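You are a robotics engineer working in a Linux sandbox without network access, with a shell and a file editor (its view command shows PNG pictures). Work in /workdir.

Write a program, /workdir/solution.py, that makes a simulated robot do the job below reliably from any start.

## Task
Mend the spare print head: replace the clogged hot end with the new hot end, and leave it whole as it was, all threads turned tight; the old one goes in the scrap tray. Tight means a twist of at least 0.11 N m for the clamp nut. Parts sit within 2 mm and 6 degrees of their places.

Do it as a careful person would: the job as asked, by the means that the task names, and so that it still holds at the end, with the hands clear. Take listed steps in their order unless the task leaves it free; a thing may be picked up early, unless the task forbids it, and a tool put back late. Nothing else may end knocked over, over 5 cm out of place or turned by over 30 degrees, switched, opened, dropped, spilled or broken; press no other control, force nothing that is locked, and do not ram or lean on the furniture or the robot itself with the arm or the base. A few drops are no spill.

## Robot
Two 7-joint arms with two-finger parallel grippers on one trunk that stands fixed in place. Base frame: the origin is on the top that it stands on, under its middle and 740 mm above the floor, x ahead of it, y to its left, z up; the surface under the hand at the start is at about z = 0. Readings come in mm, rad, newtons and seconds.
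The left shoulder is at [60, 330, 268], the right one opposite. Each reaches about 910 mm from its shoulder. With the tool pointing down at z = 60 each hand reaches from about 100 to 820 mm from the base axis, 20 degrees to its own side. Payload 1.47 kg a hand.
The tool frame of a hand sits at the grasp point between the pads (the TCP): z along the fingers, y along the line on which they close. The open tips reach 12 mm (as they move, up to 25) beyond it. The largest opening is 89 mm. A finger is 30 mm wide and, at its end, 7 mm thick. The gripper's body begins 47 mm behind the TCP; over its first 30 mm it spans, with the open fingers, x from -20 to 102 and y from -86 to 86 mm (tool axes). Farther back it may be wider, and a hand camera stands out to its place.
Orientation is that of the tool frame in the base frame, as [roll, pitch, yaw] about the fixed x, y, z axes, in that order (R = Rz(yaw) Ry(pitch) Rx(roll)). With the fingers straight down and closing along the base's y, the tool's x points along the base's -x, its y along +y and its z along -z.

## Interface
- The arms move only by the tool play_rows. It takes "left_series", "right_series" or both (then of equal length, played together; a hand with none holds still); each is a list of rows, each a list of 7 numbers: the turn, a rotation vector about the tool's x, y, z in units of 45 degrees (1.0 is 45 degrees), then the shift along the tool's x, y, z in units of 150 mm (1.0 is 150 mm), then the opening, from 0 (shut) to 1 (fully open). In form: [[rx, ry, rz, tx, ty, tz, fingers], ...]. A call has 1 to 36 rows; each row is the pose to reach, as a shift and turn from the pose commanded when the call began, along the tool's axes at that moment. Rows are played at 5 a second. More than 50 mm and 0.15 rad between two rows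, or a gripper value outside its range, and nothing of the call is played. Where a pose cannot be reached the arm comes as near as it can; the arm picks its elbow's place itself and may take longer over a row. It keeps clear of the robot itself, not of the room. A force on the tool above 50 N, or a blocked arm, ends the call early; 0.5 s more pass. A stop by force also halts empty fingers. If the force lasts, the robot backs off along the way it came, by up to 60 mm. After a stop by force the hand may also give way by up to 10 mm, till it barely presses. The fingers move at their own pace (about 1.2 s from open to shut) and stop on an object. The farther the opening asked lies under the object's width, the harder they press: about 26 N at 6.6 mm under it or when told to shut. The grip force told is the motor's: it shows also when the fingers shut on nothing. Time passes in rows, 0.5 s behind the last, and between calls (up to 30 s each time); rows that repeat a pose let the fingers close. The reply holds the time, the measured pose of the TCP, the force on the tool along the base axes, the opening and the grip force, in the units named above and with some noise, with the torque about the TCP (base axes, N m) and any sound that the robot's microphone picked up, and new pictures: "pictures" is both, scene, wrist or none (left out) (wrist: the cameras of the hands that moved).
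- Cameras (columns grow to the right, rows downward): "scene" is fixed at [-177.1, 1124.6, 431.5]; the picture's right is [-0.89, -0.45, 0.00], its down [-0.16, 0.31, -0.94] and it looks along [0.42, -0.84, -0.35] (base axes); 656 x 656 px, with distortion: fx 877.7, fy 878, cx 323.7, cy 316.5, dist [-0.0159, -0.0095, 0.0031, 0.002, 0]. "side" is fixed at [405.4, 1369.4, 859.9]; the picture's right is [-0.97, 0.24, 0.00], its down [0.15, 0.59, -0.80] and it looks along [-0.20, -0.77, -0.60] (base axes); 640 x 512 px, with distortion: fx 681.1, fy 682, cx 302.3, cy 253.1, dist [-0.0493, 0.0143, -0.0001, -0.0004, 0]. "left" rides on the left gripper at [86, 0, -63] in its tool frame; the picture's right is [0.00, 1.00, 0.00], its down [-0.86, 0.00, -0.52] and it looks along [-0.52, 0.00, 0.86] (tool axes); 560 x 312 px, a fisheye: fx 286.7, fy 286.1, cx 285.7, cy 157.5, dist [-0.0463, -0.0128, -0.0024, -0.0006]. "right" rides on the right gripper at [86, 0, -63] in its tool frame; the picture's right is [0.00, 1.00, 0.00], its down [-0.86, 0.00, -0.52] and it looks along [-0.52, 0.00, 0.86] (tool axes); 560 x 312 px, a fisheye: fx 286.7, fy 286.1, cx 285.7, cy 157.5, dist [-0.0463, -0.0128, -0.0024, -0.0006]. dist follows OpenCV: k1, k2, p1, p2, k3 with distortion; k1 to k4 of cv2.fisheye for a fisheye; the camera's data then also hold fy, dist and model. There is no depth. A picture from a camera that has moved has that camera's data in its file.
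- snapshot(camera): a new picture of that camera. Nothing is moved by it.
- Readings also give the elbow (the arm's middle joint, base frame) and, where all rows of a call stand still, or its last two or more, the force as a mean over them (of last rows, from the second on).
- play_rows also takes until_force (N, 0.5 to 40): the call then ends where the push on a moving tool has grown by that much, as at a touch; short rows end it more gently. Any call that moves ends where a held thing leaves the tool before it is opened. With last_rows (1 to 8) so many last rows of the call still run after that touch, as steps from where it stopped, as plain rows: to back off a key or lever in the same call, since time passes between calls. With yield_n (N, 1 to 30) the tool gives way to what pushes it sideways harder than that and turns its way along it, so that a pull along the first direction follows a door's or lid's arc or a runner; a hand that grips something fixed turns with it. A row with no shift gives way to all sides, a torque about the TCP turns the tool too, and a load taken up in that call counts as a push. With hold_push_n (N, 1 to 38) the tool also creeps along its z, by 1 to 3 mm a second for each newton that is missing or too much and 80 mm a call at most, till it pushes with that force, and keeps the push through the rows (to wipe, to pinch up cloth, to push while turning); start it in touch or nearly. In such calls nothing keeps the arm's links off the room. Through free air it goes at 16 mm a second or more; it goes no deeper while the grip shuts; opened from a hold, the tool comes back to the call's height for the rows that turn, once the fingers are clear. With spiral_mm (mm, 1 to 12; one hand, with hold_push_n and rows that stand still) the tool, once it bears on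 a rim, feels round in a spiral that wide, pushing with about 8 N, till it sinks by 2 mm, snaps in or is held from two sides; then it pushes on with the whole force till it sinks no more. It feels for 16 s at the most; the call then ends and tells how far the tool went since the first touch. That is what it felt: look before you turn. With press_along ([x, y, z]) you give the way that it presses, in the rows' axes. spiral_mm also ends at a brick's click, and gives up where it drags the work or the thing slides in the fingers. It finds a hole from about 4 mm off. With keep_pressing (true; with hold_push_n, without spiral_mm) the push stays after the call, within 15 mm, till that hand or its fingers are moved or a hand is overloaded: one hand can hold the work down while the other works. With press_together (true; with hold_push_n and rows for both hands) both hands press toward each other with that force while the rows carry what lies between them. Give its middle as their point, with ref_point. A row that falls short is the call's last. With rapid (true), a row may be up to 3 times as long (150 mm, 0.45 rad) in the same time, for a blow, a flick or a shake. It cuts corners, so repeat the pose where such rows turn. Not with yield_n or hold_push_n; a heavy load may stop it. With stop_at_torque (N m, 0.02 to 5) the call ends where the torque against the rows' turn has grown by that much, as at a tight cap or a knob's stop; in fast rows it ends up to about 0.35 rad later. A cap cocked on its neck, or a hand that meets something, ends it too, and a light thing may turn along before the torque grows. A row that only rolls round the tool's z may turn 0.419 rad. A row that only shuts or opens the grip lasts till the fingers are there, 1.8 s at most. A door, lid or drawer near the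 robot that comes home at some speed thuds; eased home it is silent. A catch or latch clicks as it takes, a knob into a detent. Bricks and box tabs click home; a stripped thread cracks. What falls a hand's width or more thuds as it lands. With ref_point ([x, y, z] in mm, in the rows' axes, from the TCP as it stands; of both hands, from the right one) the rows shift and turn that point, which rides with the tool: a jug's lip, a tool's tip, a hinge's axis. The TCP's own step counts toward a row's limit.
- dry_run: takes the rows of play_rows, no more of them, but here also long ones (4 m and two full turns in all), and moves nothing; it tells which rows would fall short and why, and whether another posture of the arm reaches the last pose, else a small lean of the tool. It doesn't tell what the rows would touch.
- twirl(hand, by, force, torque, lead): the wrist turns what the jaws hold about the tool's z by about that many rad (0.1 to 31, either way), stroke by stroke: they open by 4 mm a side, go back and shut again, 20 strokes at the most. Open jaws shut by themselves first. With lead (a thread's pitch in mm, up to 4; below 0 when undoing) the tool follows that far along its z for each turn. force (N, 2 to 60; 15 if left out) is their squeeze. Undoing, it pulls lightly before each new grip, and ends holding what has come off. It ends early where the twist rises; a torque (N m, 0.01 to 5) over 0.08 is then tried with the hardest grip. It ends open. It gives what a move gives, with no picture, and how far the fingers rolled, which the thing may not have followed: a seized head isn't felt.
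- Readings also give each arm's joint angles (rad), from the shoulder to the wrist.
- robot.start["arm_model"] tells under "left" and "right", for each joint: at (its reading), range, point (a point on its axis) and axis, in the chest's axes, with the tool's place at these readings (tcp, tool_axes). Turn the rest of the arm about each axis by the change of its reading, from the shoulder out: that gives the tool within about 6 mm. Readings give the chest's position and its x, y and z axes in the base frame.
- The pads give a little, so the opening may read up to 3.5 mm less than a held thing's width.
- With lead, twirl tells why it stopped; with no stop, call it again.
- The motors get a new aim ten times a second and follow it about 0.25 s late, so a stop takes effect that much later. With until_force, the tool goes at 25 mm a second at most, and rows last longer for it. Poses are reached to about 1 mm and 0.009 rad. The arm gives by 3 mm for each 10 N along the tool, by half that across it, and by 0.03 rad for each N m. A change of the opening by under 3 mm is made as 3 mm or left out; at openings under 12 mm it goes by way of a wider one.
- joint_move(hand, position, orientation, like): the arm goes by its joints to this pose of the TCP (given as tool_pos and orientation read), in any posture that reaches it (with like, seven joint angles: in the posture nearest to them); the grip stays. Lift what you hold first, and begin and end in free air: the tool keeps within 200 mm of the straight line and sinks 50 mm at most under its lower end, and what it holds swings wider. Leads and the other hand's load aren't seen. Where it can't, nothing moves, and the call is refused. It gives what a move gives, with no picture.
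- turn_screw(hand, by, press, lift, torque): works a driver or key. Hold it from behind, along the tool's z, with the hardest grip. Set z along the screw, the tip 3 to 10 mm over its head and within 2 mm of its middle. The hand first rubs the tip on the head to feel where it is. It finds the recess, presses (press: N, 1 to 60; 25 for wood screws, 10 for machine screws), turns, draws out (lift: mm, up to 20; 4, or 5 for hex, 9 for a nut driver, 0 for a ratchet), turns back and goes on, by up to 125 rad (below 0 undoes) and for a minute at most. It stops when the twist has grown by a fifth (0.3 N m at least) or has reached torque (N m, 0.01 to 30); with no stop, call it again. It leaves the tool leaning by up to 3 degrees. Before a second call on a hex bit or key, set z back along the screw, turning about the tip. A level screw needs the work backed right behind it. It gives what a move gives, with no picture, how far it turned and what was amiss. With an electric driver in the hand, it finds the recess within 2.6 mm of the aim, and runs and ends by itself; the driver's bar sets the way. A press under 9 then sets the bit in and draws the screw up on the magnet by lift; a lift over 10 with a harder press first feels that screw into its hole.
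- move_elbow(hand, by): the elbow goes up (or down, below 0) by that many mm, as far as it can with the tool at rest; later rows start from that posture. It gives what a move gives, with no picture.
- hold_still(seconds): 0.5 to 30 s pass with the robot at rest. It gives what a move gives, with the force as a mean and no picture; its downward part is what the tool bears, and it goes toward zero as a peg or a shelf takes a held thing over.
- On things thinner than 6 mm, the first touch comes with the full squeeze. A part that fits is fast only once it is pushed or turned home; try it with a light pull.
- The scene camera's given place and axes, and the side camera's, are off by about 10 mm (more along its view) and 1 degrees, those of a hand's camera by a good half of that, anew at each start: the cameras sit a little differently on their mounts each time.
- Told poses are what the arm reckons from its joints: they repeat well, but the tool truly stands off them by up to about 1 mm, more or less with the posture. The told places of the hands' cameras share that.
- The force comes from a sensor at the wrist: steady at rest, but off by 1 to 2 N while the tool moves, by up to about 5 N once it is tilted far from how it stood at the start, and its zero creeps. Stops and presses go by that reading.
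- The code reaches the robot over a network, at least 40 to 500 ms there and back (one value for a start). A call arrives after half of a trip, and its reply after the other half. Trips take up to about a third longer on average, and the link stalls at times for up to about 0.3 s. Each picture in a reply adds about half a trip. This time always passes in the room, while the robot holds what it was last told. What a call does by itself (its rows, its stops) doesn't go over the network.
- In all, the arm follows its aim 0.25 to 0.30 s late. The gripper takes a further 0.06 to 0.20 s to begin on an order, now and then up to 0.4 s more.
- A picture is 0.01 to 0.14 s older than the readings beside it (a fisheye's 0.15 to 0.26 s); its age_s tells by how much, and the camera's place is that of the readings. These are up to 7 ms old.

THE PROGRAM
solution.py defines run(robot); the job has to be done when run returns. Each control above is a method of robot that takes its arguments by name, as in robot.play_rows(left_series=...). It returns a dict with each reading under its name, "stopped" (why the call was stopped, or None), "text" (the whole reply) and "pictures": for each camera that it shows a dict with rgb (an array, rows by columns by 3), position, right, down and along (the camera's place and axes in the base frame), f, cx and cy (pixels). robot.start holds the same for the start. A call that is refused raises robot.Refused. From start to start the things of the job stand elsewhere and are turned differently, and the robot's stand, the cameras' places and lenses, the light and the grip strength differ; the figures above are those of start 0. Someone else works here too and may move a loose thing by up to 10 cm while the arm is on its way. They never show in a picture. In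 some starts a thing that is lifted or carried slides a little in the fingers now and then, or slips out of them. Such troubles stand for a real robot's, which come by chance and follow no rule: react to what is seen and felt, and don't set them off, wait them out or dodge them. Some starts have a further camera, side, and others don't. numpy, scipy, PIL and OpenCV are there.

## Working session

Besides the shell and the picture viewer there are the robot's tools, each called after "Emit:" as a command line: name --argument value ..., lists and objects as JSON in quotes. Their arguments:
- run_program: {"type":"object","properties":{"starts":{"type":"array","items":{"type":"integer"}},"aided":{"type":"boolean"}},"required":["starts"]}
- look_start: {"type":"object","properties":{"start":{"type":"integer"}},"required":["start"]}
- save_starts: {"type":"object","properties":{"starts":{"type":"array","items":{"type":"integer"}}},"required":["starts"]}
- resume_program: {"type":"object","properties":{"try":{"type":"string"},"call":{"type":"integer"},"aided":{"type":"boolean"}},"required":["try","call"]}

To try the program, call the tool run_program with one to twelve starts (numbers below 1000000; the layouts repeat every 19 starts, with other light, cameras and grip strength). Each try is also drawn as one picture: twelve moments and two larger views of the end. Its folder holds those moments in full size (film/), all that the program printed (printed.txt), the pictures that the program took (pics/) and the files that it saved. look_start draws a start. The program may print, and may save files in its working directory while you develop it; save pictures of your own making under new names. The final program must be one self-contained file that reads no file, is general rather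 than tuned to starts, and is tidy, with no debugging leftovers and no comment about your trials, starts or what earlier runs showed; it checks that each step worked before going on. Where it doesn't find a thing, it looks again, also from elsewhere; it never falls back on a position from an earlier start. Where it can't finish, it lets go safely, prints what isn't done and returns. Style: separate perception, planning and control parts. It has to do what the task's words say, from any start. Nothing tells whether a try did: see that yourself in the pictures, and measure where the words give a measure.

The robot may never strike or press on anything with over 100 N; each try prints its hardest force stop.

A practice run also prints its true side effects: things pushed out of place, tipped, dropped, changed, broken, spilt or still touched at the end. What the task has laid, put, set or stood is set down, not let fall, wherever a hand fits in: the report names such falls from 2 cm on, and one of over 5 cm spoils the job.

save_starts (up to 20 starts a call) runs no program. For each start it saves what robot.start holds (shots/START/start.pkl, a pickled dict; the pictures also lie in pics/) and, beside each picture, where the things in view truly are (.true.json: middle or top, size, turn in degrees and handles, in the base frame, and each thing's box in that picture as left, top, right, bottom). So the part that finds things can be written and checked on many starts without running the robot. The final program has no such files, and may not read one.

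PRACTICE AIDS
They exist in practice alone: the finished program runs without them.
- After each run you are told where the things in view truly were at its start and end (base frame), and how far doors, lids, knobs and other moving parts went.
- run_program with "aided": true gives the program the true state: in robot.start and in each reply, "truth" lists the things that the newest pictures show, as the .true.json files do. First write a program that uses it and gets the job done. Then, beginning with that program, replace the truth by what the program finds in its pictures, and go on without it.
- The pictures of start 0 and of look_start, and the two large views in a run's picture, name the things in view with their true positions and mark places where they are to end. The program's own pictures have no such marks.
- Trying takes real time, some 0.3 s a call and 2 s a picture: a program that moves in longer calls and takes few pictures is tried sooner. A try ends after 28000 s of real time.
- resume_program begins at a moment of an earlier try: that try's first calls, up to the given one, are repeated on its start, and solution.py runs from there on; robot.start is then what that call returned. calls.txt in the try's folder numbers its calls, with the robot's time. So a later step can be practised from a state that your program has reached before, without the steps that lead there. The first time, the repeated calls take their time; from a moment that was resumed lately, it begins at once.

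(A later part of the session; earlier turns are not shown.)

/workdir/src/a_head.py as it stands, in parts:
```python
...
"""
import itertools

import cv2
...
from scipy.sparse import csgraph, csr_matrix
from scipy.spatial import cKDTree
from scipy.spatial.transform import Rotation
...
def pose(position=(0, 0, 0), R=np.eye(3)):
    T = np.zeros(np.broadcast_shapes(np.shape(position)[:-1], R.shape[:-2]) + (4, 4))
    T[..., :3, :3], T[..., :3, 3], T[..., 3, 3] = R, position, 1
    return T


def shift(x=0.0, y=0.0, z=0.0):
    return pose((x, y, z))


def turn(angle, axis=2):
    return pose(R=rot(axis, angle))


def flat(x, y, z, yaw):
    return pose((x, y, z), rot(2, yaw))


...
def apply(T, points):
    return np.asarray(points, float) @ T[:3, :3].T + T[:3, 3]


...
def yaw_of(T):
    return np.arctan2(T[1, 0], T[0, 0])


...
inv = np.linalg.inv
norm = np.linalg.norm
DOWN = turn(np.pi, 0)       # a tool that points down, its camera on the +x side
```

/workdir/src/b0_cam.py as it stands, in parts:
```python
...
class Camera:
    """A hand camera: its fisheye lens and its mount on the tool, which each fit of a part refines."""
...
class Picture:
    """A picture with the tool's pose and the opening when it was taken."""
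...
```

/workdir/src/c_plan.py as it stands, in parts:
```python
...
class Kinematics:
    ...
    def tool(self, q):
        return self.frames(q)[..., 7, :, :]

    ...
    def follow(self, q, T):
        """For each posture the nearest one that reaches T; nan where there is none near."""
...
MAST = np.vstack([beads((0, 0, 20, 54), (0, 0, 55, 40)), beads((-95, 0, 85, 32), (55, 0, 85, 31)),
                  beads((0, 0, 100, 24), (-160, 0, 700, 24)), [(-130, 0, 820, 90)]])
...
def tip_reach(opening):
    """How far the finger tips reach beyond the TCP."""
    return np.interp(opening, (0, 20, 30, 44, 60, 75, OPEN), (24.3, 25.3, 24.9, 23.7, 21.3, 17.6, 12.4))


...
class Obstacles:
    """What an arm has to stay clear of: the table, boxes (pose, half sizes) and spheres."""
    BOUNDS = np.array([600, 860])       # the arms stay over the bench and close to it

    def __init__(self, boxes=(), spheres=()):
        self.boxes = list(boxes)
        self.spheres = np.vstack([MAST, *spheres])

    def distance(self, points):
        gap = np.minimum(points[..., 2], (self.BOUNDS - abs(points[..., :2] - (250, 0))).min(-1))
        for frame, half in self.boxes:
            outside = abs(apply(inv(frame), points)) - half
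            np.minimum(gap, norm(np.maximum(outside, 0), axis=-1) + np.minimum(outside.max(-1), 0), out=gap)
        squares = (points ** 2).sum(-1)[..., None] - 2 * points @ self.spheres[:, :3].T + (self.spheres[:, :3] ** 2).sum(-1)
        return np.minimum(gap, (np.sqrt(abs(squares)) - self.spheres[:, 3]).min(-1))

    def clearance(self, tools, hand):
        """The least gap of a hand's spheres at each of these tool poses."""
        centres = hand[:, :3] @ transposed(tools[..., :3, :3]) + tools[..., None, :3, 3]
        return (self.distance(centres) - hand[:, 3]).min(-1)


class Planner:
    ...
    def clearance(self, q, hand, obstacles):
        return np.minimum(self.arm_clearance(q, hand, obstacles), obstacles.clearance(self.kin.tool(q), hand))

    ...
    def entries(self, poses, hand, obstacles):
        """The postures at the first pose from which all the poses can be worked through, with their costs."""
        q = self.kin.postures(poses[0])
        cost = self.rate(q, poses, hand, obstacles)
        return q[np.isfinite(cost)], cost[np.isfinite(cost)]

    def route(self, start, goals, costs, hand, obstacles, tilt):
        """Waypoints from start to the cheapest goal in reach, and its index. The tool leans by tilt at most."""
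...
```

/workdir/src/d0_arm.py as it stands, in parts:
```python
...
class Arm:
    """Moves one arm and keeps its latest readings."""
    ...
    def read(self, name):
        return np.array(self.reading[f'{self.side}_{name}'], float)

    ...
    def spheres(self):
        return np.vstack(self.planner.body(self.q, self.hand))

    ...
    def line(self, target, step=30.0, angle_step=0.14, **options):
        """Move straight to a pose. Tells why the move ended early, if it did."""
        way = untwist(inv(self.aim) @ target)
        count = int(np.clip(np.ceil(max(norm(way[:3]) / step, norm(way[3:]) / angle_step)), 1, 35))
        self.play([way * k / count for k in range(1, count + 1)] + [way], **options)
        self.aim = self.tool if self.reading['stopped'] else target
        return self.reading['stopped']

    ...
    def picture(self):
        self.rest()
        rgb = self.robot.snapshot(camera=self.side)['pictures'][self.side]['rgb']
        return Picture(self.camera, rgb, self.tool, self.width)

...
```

View /workdir/v/a.png

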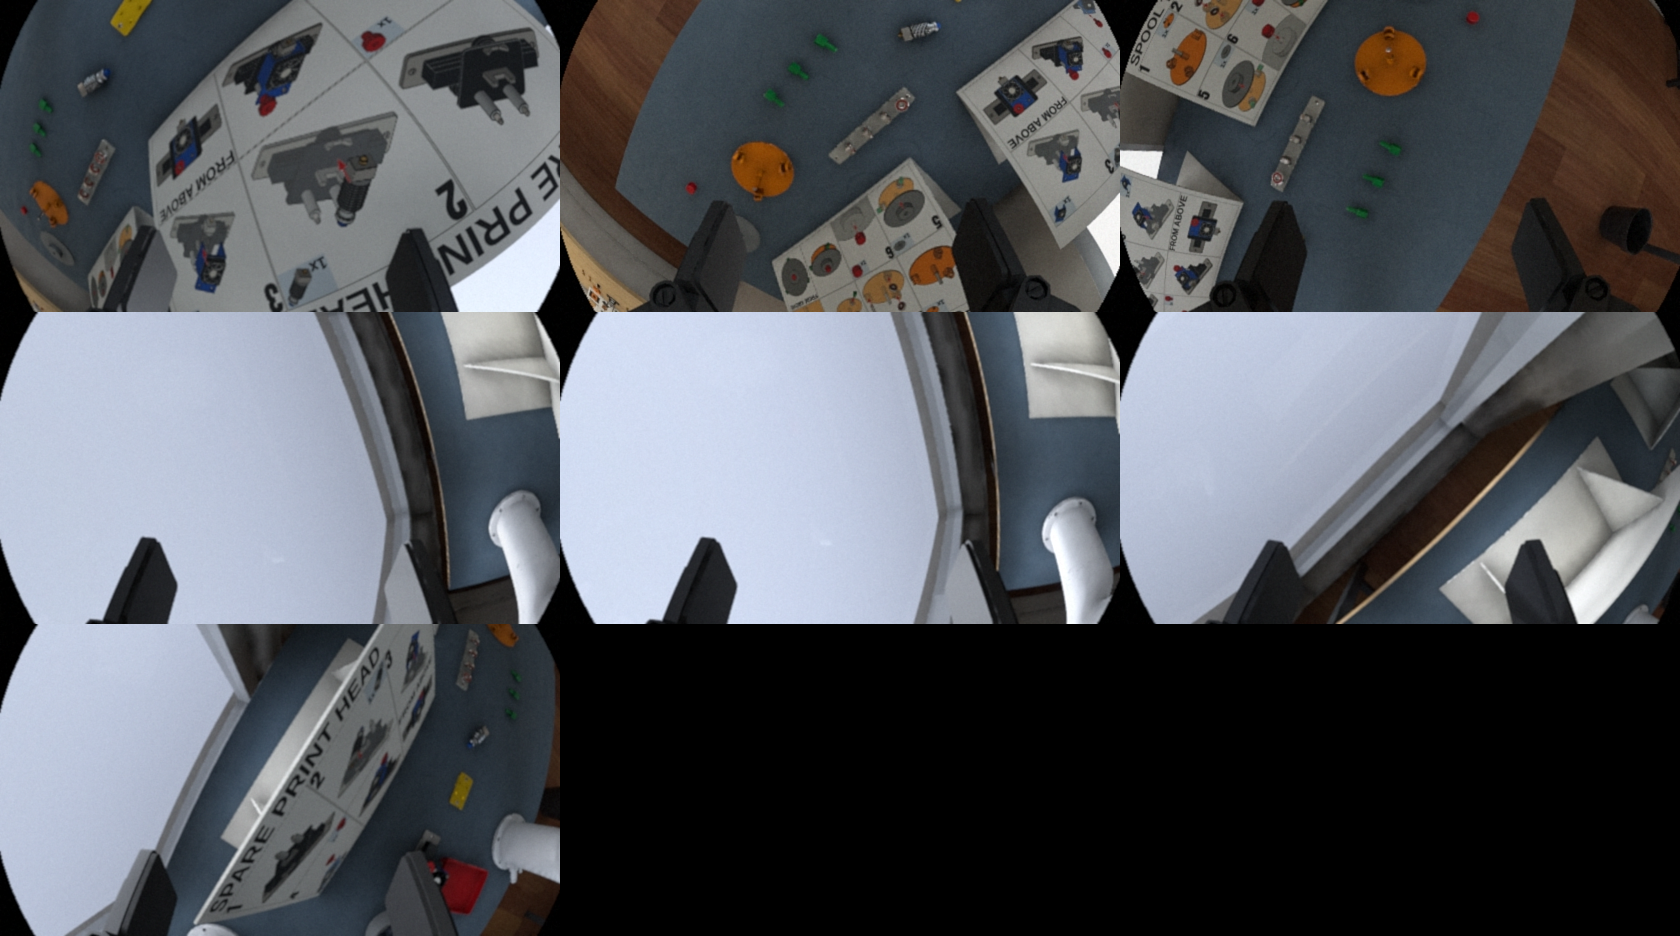

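```bash
cd /workdir; python3 - <<'EOF'
import pickle, cv2, numpy as np
ims=[]
for i in list(range(19,37)):
    s=pickle.load(open(f'shots/{i}/start.pkl','rb'))
    for side in ('left','right'):
        im=cv2.resize(s['pictures'][side]['rgb'][:,:,::-1],(330,184),interpolation=cv2.INTER_AREA); cv2.putText(im,str(i)+side[0],(5,20),0,.6,(0,0,255),2); ims.append(im)
cv2.imwrite('v/a.png',np.vstack([np.hstack(ims[k:k+6]) for k in range(0,36,6)]))
EOF
```

```text
(no output)
```

View /workdir/v/a.png

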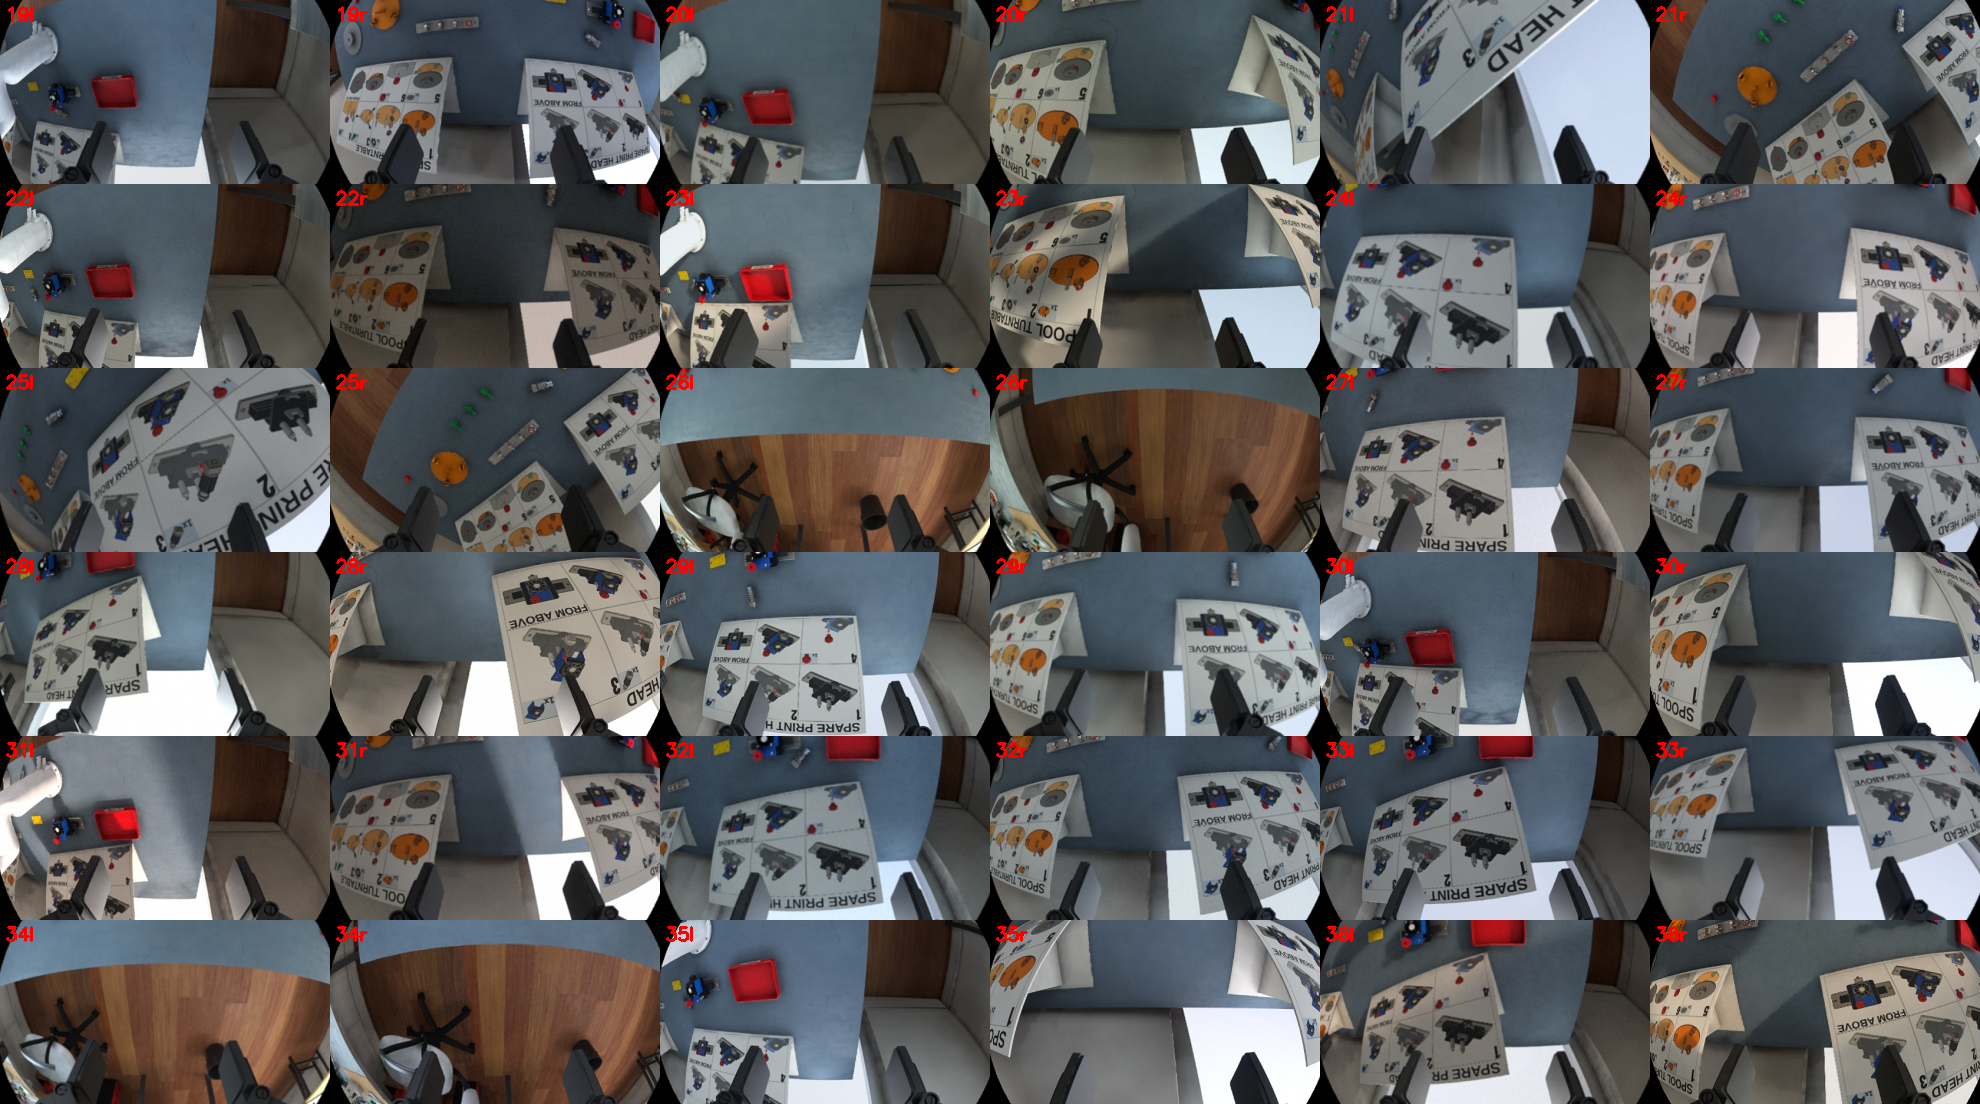

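```bash
cd /workdir/dev; cat > lib.py <<'EOF'
import sys, pickle, time, glob, json, os
_src='/workdir/src/'
for _f in sorted(glob.glob(_src+'[a-d]*.py')): exec(compile(open(_f).read(),_f,'exec'))
np.set_printoptions(precision=2,suppress=True,linewidth=200)
def tool_of(r,s): return pose(r[s+'_tool_pos'],Rotation.from_euler('xyz',r[s+'_orientation']).as_matrix())
def start_pics(st):
    out=[]
    for s in ('left','right'):
        T=tool_of(st,s); out.append(Picture(Camera(st['pictures'][s],T),st['pictures'][s]['rgb'],T,88.7))
    return out
def sheet(ims,n,name='a'):
    ims=list(ims)
    while len(ims)%n: ims.append(ims[0]*0)
    cv2.imwrite(f'/workdir/v/{name}.png',np.vstack([np.hstack(ims[k:k+n]) for k in range(0,len(ims),n)]))
def bgr(p,g=0.8): return (255*(np.clip(p.rgb if hasattr(p,'rgb') else p,0,255)[:,:,::-1]/255.)**g).astype(np.uint8)
EOF
cat > t2.py <<'EOF'
exec(open('lib.py').read())
ims=[]
for i in range(int(sys.argv[1]),int(sys.argv[1])+18):
    st=pickle.load(open(f'/workdir/shots/{i}/start.pkl','rb'))
    for p in start_pics(st):
        L=np.log(cv2.GaussianBlur(p.rgb,(0,0),1.3)+8)
        g=np.sqrt(cv2.Sobel(L,cv2.CV_32F,1,0)**2+cv2.Sobel(L,cv2.CV_32F,0,1)**2).max(2)/8
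        lab,n=ndimage.label(ndimage.binary_opening(g<0.028,iterations=2))
        idx=np.arange(n+1); area=np.bincount(lab.ravel()); area[0]=0
        blue=L[...,2]-L[...,0]; green=2*L[...,1]-L[...,0]-L[...,2]; lum=L.mean(2)
        mb,mg,ml=[np.array(ndimage.mean(c,lab,idx)) for c in (blue,green,lum)]
        big=np.flatnonzero((area>3000)&(ml<np.log(190))&(ml>np.log(25)))
        r=big[mb[big].argmax()]
        print(i,'ref',area[r],np.round([mb[r],mg[r],np.exp(ml[r])],2),'noise %.3f'%np.median(g[lab==r]),'others',[(int(area[k]//1000),round(float(mb[k]-mb[r]),2),round(float(mg[k]-mg[r]),2),round(float(ml[k]-ml[r]),1)) for k in np.flatnonzero(area>2500) if k!=r and mb[k]-mb[r]>-0.22])
        ok=(area>300)&(abs(mb-mb[r])<0.11)&(abs(mg-mg[r])<0.08)&(abs(ml-ml[r])<0.7)
        im=bgr(p); im[ok[lab]]=im[ok[lab]]*0.5+np.array([0,120,0])
        im=cv2.resize(im,(330,184),interpolation=cv2.INTER_AREA); cv2.putText(im,str(i),(5,20),0,.6,(0,0,255),2); ims.append(im)
sheet(ims,6)
EOF
python3 t2.py 19
```

```text
19 ref 61708 [ 0.36  0.04 99.37] noise 0.006 others [(4, -0.21, -0.04, 0.5)]
19 ref 53277 [ 0.36  0.   72.96] noise 0.007 others [(2, -0.16, -0.07, -0.4)]
20 ref 68512 [ 0.25  0.1  92.23] noise 0.005 others [(4, -0.19, -0.04, 0.7)]
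20 ref 63697 [ 0.24  0.12 77.15] noise 0.008 others [(6, -0.15, -0.09, 1.1), (3, -0.16, -0.08, 1.2)]
21 ref 17002 [ 0.3   0.04 65.53] noise 0.009 others [(16, -0.22, -0.0, 0.8), (46, -0.13, -0.07, 1.2), (2, -0.2, -0.01, 0.5)]
21 ref 64676 [ 0.28  0.04 73.15] noise 0.008 others []
22 ref 63386 [ 0.24  0.06 93.83] noise 0.007 others [(4, -0.2, -0.04, 0.8)]
22 ref 50476 [ 0.13  0.04 49.06] noise 0.012 others []
23 ref 60378 [  0.23   0.08 119.25] noise 0.005 others [(3, -0.19, -0.06, 0.7)]
23 ref 26611 [ 0.28  0.08 58.54] noise 0.010 others [(15, -0.08, 0.0, 0.3), (18, -0.13, -0.06, 1.3)]
24 ref 49979 [ 0.36  0.05 85.05] noise 0.006 others []
24 ref 63782 [ 0.26  0.   86.24] noise 0.005 others []
25 ref 34121 [ 0.28  0.04 63.53] noise 0.009 others [(2, -0.2, -0.03, 0.1), (5, -0.18, -0.05, 1.4)]
25 ref 63609 [ 0.22  0.05 67.99] noise 0.009 others []
26 ref 60175 [  0.23   0.11 118.18] noise 0.004 others []
26 ref 20857 [ 0.23  0.12 94.61] noise 0.004 others [(3, -0.16, 0.01, 0.5)]
27 ref 47378 [ 0.24  0.02 90.32] noise 0.008 others [(7, -0.19, -0.06, 1.0)]
27 ref 60034 [ 0.32  0.03 76.29] noise 0.007 others [(8, -0.18, -0.07, 1.1)]
28 ref 19952 [  0.31   0.08 125.34] noise 0.005 others [(12, -0.03, 0.0, -0.5)]
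28 ref 40612 [ 0.19  0.05 91.55] noise 0.006 others [(9, -0.19, -0.05, 1.1), (2, -0.19, -0.05, 1.1)]
29 ref 56730 [  0.32   0.05 108.09] noise 0.006 others []
29 ref 57577 [ 0.32  0.06 94.79] noise 0.006 others [(3, -0.21, -0.06, 0.9)]
30 ref 57679 [ 0.31  0.04 97.05] noise 0.007 others [(4, -0.2, -0.04, 0.6), (3, -0.21, -0.04, 0.1)]
30 ref 56386 [ 0.29  0.04 77.72] noise 0.006 others []
31 ref 45492 [  0.12   0.   130.87] noise 0.007 others [(3, -0.14, -0.0, 0.7), (2, 0.01, 0.0, -0.6), (4, -0.12, -0.0, 0.7)]
31 ref 24514 [ 0.24  0.01 62.79] noise 0.009 others [(17, -0.05, -0.01, 0.7), (7, -0.01, -0.0, 0.1)]
32 ref 46777 [ 0.4   0.05 84.43] noise 0.009 others []
32 ref 48144 [ 0.34  0.04 74.29] noise 0.009 others []
33 ref 22949 [  0.34   0.01 102.79] noise 0.005 others [(21, -0.02, 0.02, -0.4)]
33 ref 29260 [ 0.33  0.02 70.92] noise 0.006 others [(10, -0.22, -0.07, 1.2)]
34 ref 43328 [  0.31   0.06 124.08] noise 0.004 others []
34 ref 24653 [  0.33   0.04 118.78] noise 0.006 others []
35 ref 56344 [  0.35   0.02 111.62] noise 0.005 others []
35 ref 38425 [ 0.3   0.01 94.72] noise 0.005 others []
36 ref 26939 [ 0.24  0.04 88.32] noise 0.008 others [(10, -0.12, 0.01, -0.1), (11, -0.2, -0.06, 1.0)]
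36 ref 8707 [ 0.19  0.06 60.93] noise 0.010 others [(38, -0.07, 0.0, 0.3)]
```

View /workdir/v/a.png

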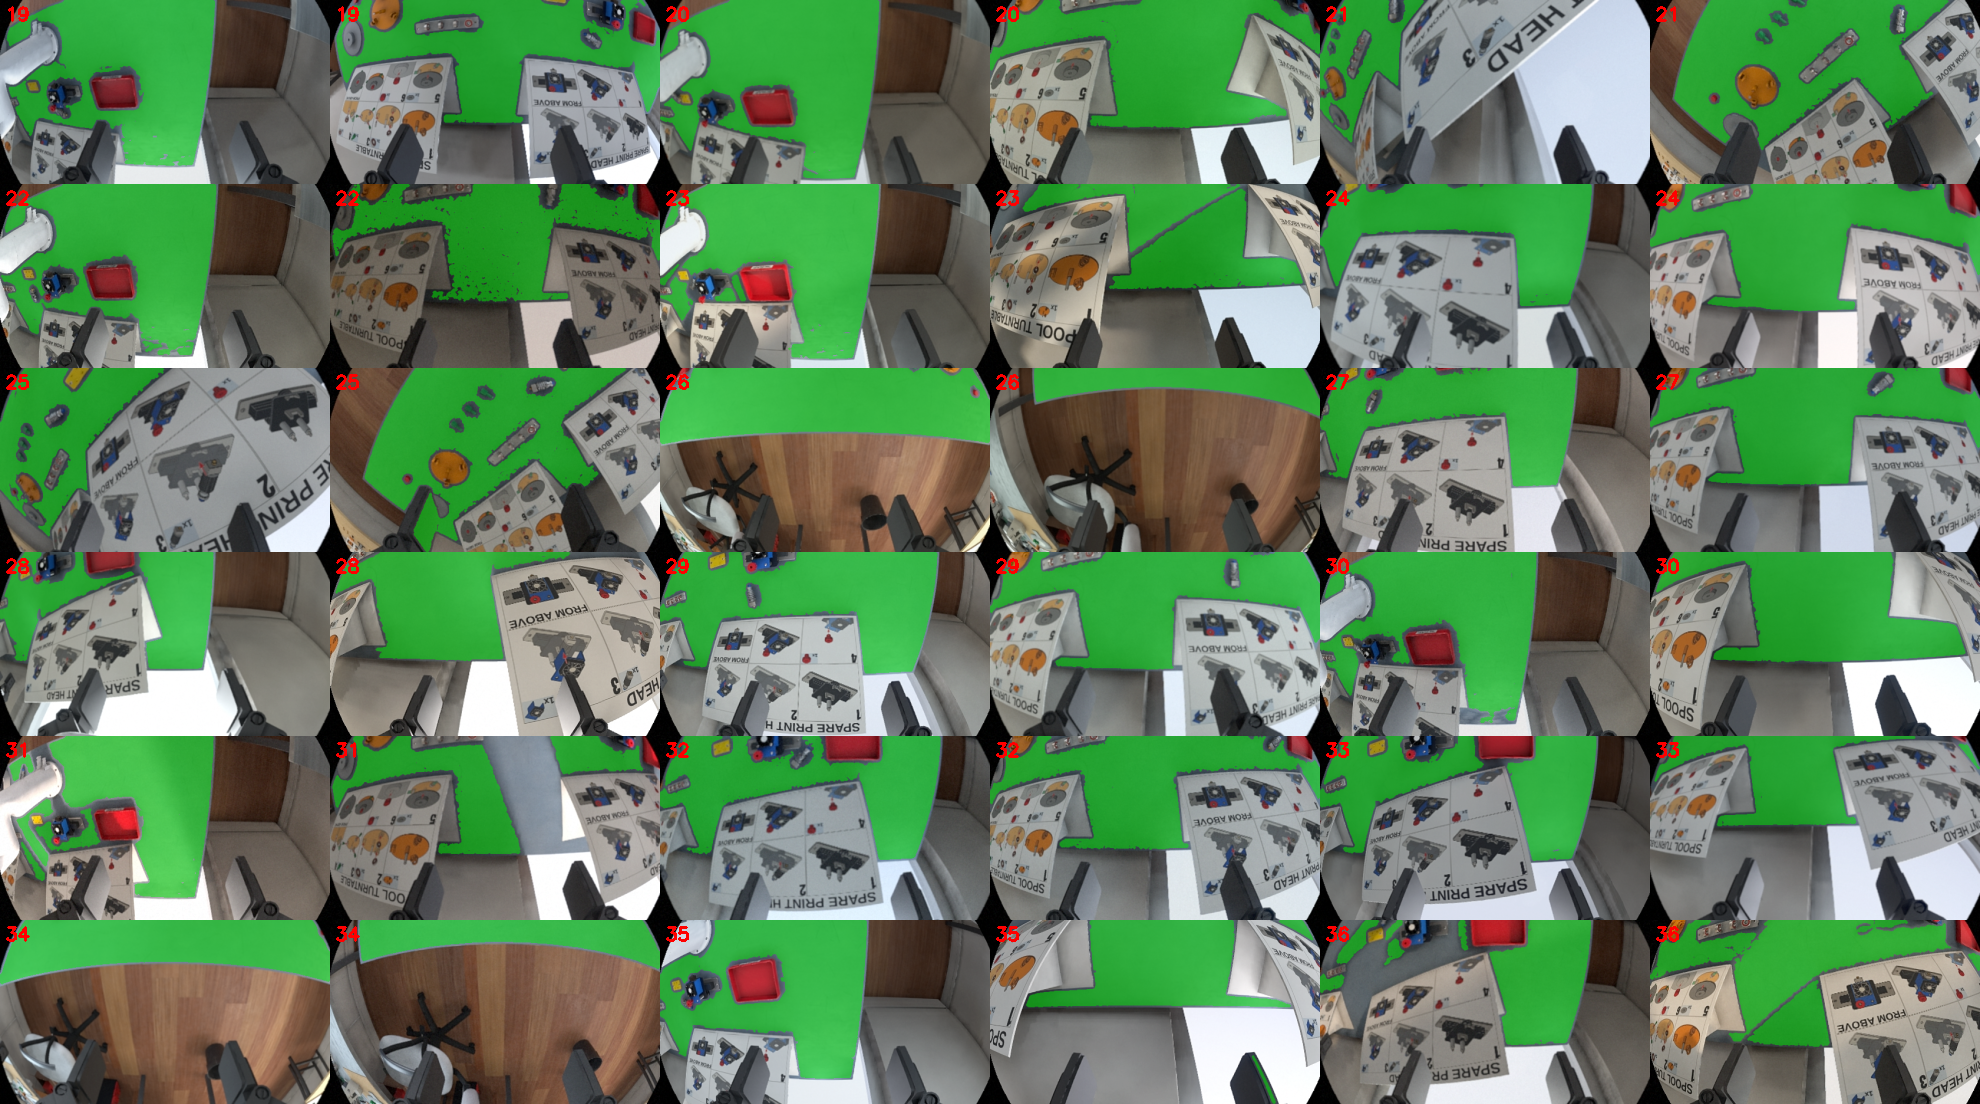

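```bash
cd /workdir/src; cat > b0_cam.py <<'EOF'

# =============================================================================
# PERCEPTION
# =============================================================================

class Camera:
    """A hand camera: its fisheye lens and its mount on the tool, which each fit of a part refines."""
    MOUNT_ERROR = np.array([6, 6, 6, 0.012, 0.012, 0.012])

    def __init__(self, data, tool):
        self.focal = np.array([data['f'], data['fy']])
        self.centre = np.array([data['cx'], data['cy']])
        self.distortion = np.r_[1, data['dist']][::-1]
        axes = Rotation.from_matrix(np.array([data['right'], data['down'], data['along']]).T).as_matrix()
        self.mount = inv(tool) @ pose(data['position'], axes)
        self.information = np.diag(self.MOUNT_ERROR ** -2.0)
        rows, columns = np.indices(np.shape(data['rgb'])[:2])
        self.field = self.rays(np.dstack([columns, rows])).astype(np.float32)

    def pixels(self, points):
        """Where points of the camera's frame appear."""
        radius = np.maximum(np.hypot(points[..., 0], points[..., 1]), 1e-9)
        angle = np.minimum(np.arctan2(radius, points[..., 2]), 1.5)
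        scale = angle * np.polyval(self.distortion, angle ** 2) / radius
        return self.centre + self.focal * points[..., :2] * scale[..., None]

    def rays(self, pixels):
        plane = (pixels - self.centre) / self.focal
        radius = np.maximum(norm(plane, axis=-1, keepdims=True), 1e-9)
        angle = radius
        for _ in range(10):
            angle = np.minimum(radius / np.polyval(self.distortion, angle ** 2), 1.5)
        return np.concatenate([plane / radius * np.sin(angle), np.cos(angle)], -1)


class Picture:
    """A hand camera's picture, with the tool's pose and the opening when it was taken."""

    def __init__(self, camera, rgb, tool, opening):
        self.camera, self.tool, self.opening = camera, tool, opening
        self.rgb = np.asarray(rgb, np.float32)

    @property
    def eye(self):
        return self.tool @ self.camera.mount

    def pixels(self, points):
        return self.camera.pixels(apply(inv(self.eye), points))

    def on_level(self, pixels, height):
        """Where the rays of these pixels meet a level plane."""
        rays = self.camera.rays(np.asarray(pixels, float)) @ self.eye[:3, :3].T
        return self.eye[:3, 3] + rays * (height - self.eye[2, 3]) / np.minimum(rays[..., 2:], -0.05)

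    def sample(self, layer, points):
        """A layer's values where an array of points (rows, columns, 3) appears; 0 outside the picture."""
        return cv2.remap(layer.astype(np.float32), self.pixels(points).astype(np.float32), None, cv2.INTER_LINEAR)

    @functools.cached_property
    def open_view(self):
        """The pixels that show the room: not the dark corners, nor the fingers."""
        mask = (self.camera.field[..., 2] > 0.55).astype(np.uint8)
        for solid in fingers(self.opening, slack=5):
            corners = self.camera.pixels(apply(inv(self.camera.mount), solid.corners))
            cv2.fillConvexPoly(mask, cv2.convexHull(corners.round().astype(np.int32)), 0)
        return mask > 0

    @functools.cached_property
    def bench(self):
        """The pixels of bare bench top: smooth regions with the colour of the bluest large one."""
        level = np.log(cv2.GaussianBlur(self.rgb, (0, 0), 1.3) + 8)
        slope = np.hypot(cv2.Sobel(level, cv2.CV_32F, 1, 0), cv2.Sobel(level, cv2.CV_32F, 0, 1)).max(2) / 8
        smooth = self.open_view & (slope < max(0.028, 3.2 * np.percentile(slope[self.open_view], 25)))
        labels, _ = ndimage.label(ndimage.binary_opening(smooth, iterations=2))
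        area = np.bincount(labels.ravel())
        red, green, blue = (np.bincount(labels.ravel(), level[..., c].ravel()) / area for c in range(3))
        area[0] = 0
        blueness, greenness, light = blue - red, 2 * green - red - blue, (red + green + blue) / 3
        large = np.flatnonzero((area > 3000) & (light > np.log(25)) & (light < np.log(190)) & (abs(blueness - 0.3) < 0.3))
        if not len(large):
            return np.zeros(labels.shape, bool)
        best = large[blueness[large].argmax()]
        alike = ((area > 120) & (abs(blueness - blueness[best]) < 0.135) & (abs(greenness - greenness[best]) < 0.08)
                 & (abs(light - light[best]) < 0.9))
        return alike[labels]


class Solid:
    """A convex piece of a thing."""

    def __init__(self, corners, paint=None):
        self.corners, self.paint = np.array(corners, float), paint


def block(x, y, z, paint=None):
    return Solid(list(itertools.product(x, y, z)), paint)


def fingers(opening, slack=0.0):
    """The two fingers and their knuckles in the tool frame."""
    tip, half = tip_reach(opening), opening / 2
    return [block((-15 - slack, 15 + slack), (side * (half - slack), side * (half + thick + slack)), (-70, end + slack))
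            for side in (1, -1) for thick, end in ((7, tip), (15, tip - 10), (32, tip - 40))]


class BenchMap:
    """Where the bench top has been seen bare, on a grid; and the outline within which no wall stands."""
    CELL = 4.0
    CORNER = np.array([-500.0, -950.0])

    def __init__(self, robot_spheres):
        rows, columns = np.indices((350, 475))
        self.cells = np.dstack([self.CORNER[0] + self.CELL * rows, self.CORNER[1] + self.CELL * columns, 0 * rows])
        self.bare = np.zeros(rows.shape, bool)
        self.pictures = []
        compass = np.array([(np.cos(a), np.sin(a)) for a in np.arange(8) * np.pi / 4])
        self.robot = (robot_spheres[:, None, :2] + robot_spheres[:, None, 3:] * compass).reshape(-1, 2)

    def add(self, picture):
        self.pictures.append(picture)
        near = norm(self.cells[..., :2] - picture.eye[:2, 3], axis=-1) < 1.5 * picture.eye[2, 3]
        self.bare |= near & (picture.sample(picture.bench, self.cells) > 0.9)

    def top(self):
        """Points of the bench top, without stray patches."""
        labels, _ = ndimage.label(ndimage.binary_opening(self.bare, iterations=3))
        area = np.bincount(labels.ravel())
        area[0] = 0
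        return self.cells[area[labels] * self.CELL ** 2 > 12000][:, :2]

    def outline(self):
        """Half planes (nx, ny, offset) round the bench and the robot as it stood: a room has no wall in there."""
        return ConvexHull(np.vstack([self.robot, self.top()])).equations

EOF
python3 - <<'EOF'
s=open('/workdir/src/a_head.py').read()
s=s.replace('import itertools\n','import functools\nimport itertools\n').replace('import cKDTree','import ConvexHull, cKDTree')
open('/workdir/src/a_head.py','w').write(s)
s=open('/workdir/src/c_plan.py').read()
s=s.replace('''the table, boxes (pose, half sizes) and spheres."""
    BOUNDS = np.array([600, 860])       # the arms stay over the bench and close to it

    def __init__(self, boxes=(), spheres=()):
        self.boxes = list(boxes)
''','''the bench, the walls, boxes (pose, half sizes) and spheres."""
    OVERHANG = 45       # how far the arms may go beyond the outline of the bench

    def __init__(self, outline, boxes, spheres):
        self.outline, self.boxes = outline, boxes
''')
s=s.replace('''        gap = np.minimum(points[..., 2], (self.BOUNDS - abs(points[..., :2] - (250, 0))).min(-1))
''','''        beyond = (points[..., :2] @ self.outline[:, :2].T + self.outline[:, 2]).max(-1)
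        gap = np.minimum(points[..., 2], self.OVERHANG - beyond)
''')
open('/workdir/src/c_plan.py','w').write(s)
EOF
cat > /workdir/dev/s1.py <<'EOF'
import pickle, time
PITCH = turn(np.arctan2(0.517, 0.856), 1)
def go(arm, poses, obs):
    t = time.time()
    poses = [T for T in poses if obs.clearance(T, arm.hand) > 16]
    if not poses: return False
    E = [arm.planner.entries([T], arm.hand, obs) for T in poses]
    Q = np.vstack([e[0] for e in E])
    if not len(Q): return False
    try: way, i = arm.planner.route(arm.q, Q, np.concatenate([e[1] for e in E]), arm.hand, obs, 1.1)
    except Trouble: print('no route'); return False
    t = time.time() - t; q0 = arm.q
    try: s = arm.follow(way)
    except arm.robot.Refused as e: s = 'REFUSED ' + str(e)
    if s or len(way) > 1 or abs(arm.q - way[-1]).max() > .15: print(arm.side, len(way), round(t, 1), np.round(q0, 2), np.round(way[-1], 2), 'dq', np.round(abs(arm.q - way[-1]).max(), 2), np.round(arm.tool[:3, 3]), s)
    return True
def run(robot):
    arms = [Arm(robot, s) for s in ('left', 'right')]
    log = []
    unknown = [(shift(250, 0, 0), np.array([900, 1000, 275]))]
    bench = BenchMap(np.vstack([MAST] + [a.spheres() for a in arms]))
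    def keep(a, p):
        bench.add(p)
        log.append(dict(side=a.side, rgb=p.rgb.astype(np.uint8), tool=p.tool, width=p.opening, q={b.side: b.q for b in arms}, truth=a.reading.get('truth')))
    for a in arms:
        keep(a, Picture(a.camera, robot.start['pictures'][a.side]['rgb'], a.tool, a.width))
        if a.tool[2, 3] < 330: a.line(shift(z=330 - a.tool[2, 3]) @ a.aim)
    seen = []
    def poses(x, y): return [flat(x, y, 470, yaw) @ DOWN @ PITCH @ shift(-86, 0, 63) for yaw in np.arange(8) * np.pi / 4]
    for a, o in (arms[::-1], arms):
        sgn = np.sign(a.kin.shoulder[1])
        for wanted in ([(340, 110), (230, 110)], [(170, 130), (230, 130)], [(400, 330), (300, 330), (230, 330)], [(330, 560), (230, 560), (130, 560)]):
            for x, y in wanted:
                obs = Obstacles(bench.outline(), unknown, [o.spheres()])
                if go(a, poses(x, sgn * y), obs):
                    keep(a, a.picture()); seen.append((x, int(sgn * y), int(np.degrees(yaw_of(a.tool))))); break
    print(seen)
    pickle.dump(dict(start=dict(robot.start), log=log), open('survey.pkl', 'wb'))
EOF
cat a_head.py b0_cam.py c_plan.py d0_arm.py ../dev/s1.py > ../solution.py
cd ../dev; cat > t3.py <<'EOF'
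exec(open('lib.py').read())
ims=[]
for i in range(int(sys.argv[1]),int(sys.argv[1])+19):
    st=pickle.load(open(f'/workdir/shots/{i}/start.pkl','rb'))
    class Rb: start=st
    arms=[Arm(Rb,s) for s in ('left','right')]
    sp=np.vstack([MAST]+[a.spheres() for a in arms]); b=BenchMap(sp)
    for p in start_pics(st): b.add(p)
    eq=b.outline(); ins=(b.cells[...,:2]@eq[:,:2].T+eq[:,2]).max(-1)<0
    im=np.zeros(b.bare.shape+(3,),np.uint8); im[ins]=60; im[b.bare]=(0,160,0)
    for s in sp: cv2.circle(im,(int((s[1]-b.CORNER[1])/4),int((s[0]-b.CORNER[0])/4)),int(s[3]/4),(255,255,255))
    im=np.ascontiguousarray(im[::-1,::-1]); cv2.putText(im,str(i),(5,20),0,.6,(0,0,255),2); ims.append(cv2.resize(im,None,fx=.8,fy=.8,interpolation=cv2.INTER_AREA))
sheet(ims,5)
EOF
python3 t3.py 19
```

```text
(no output)
```

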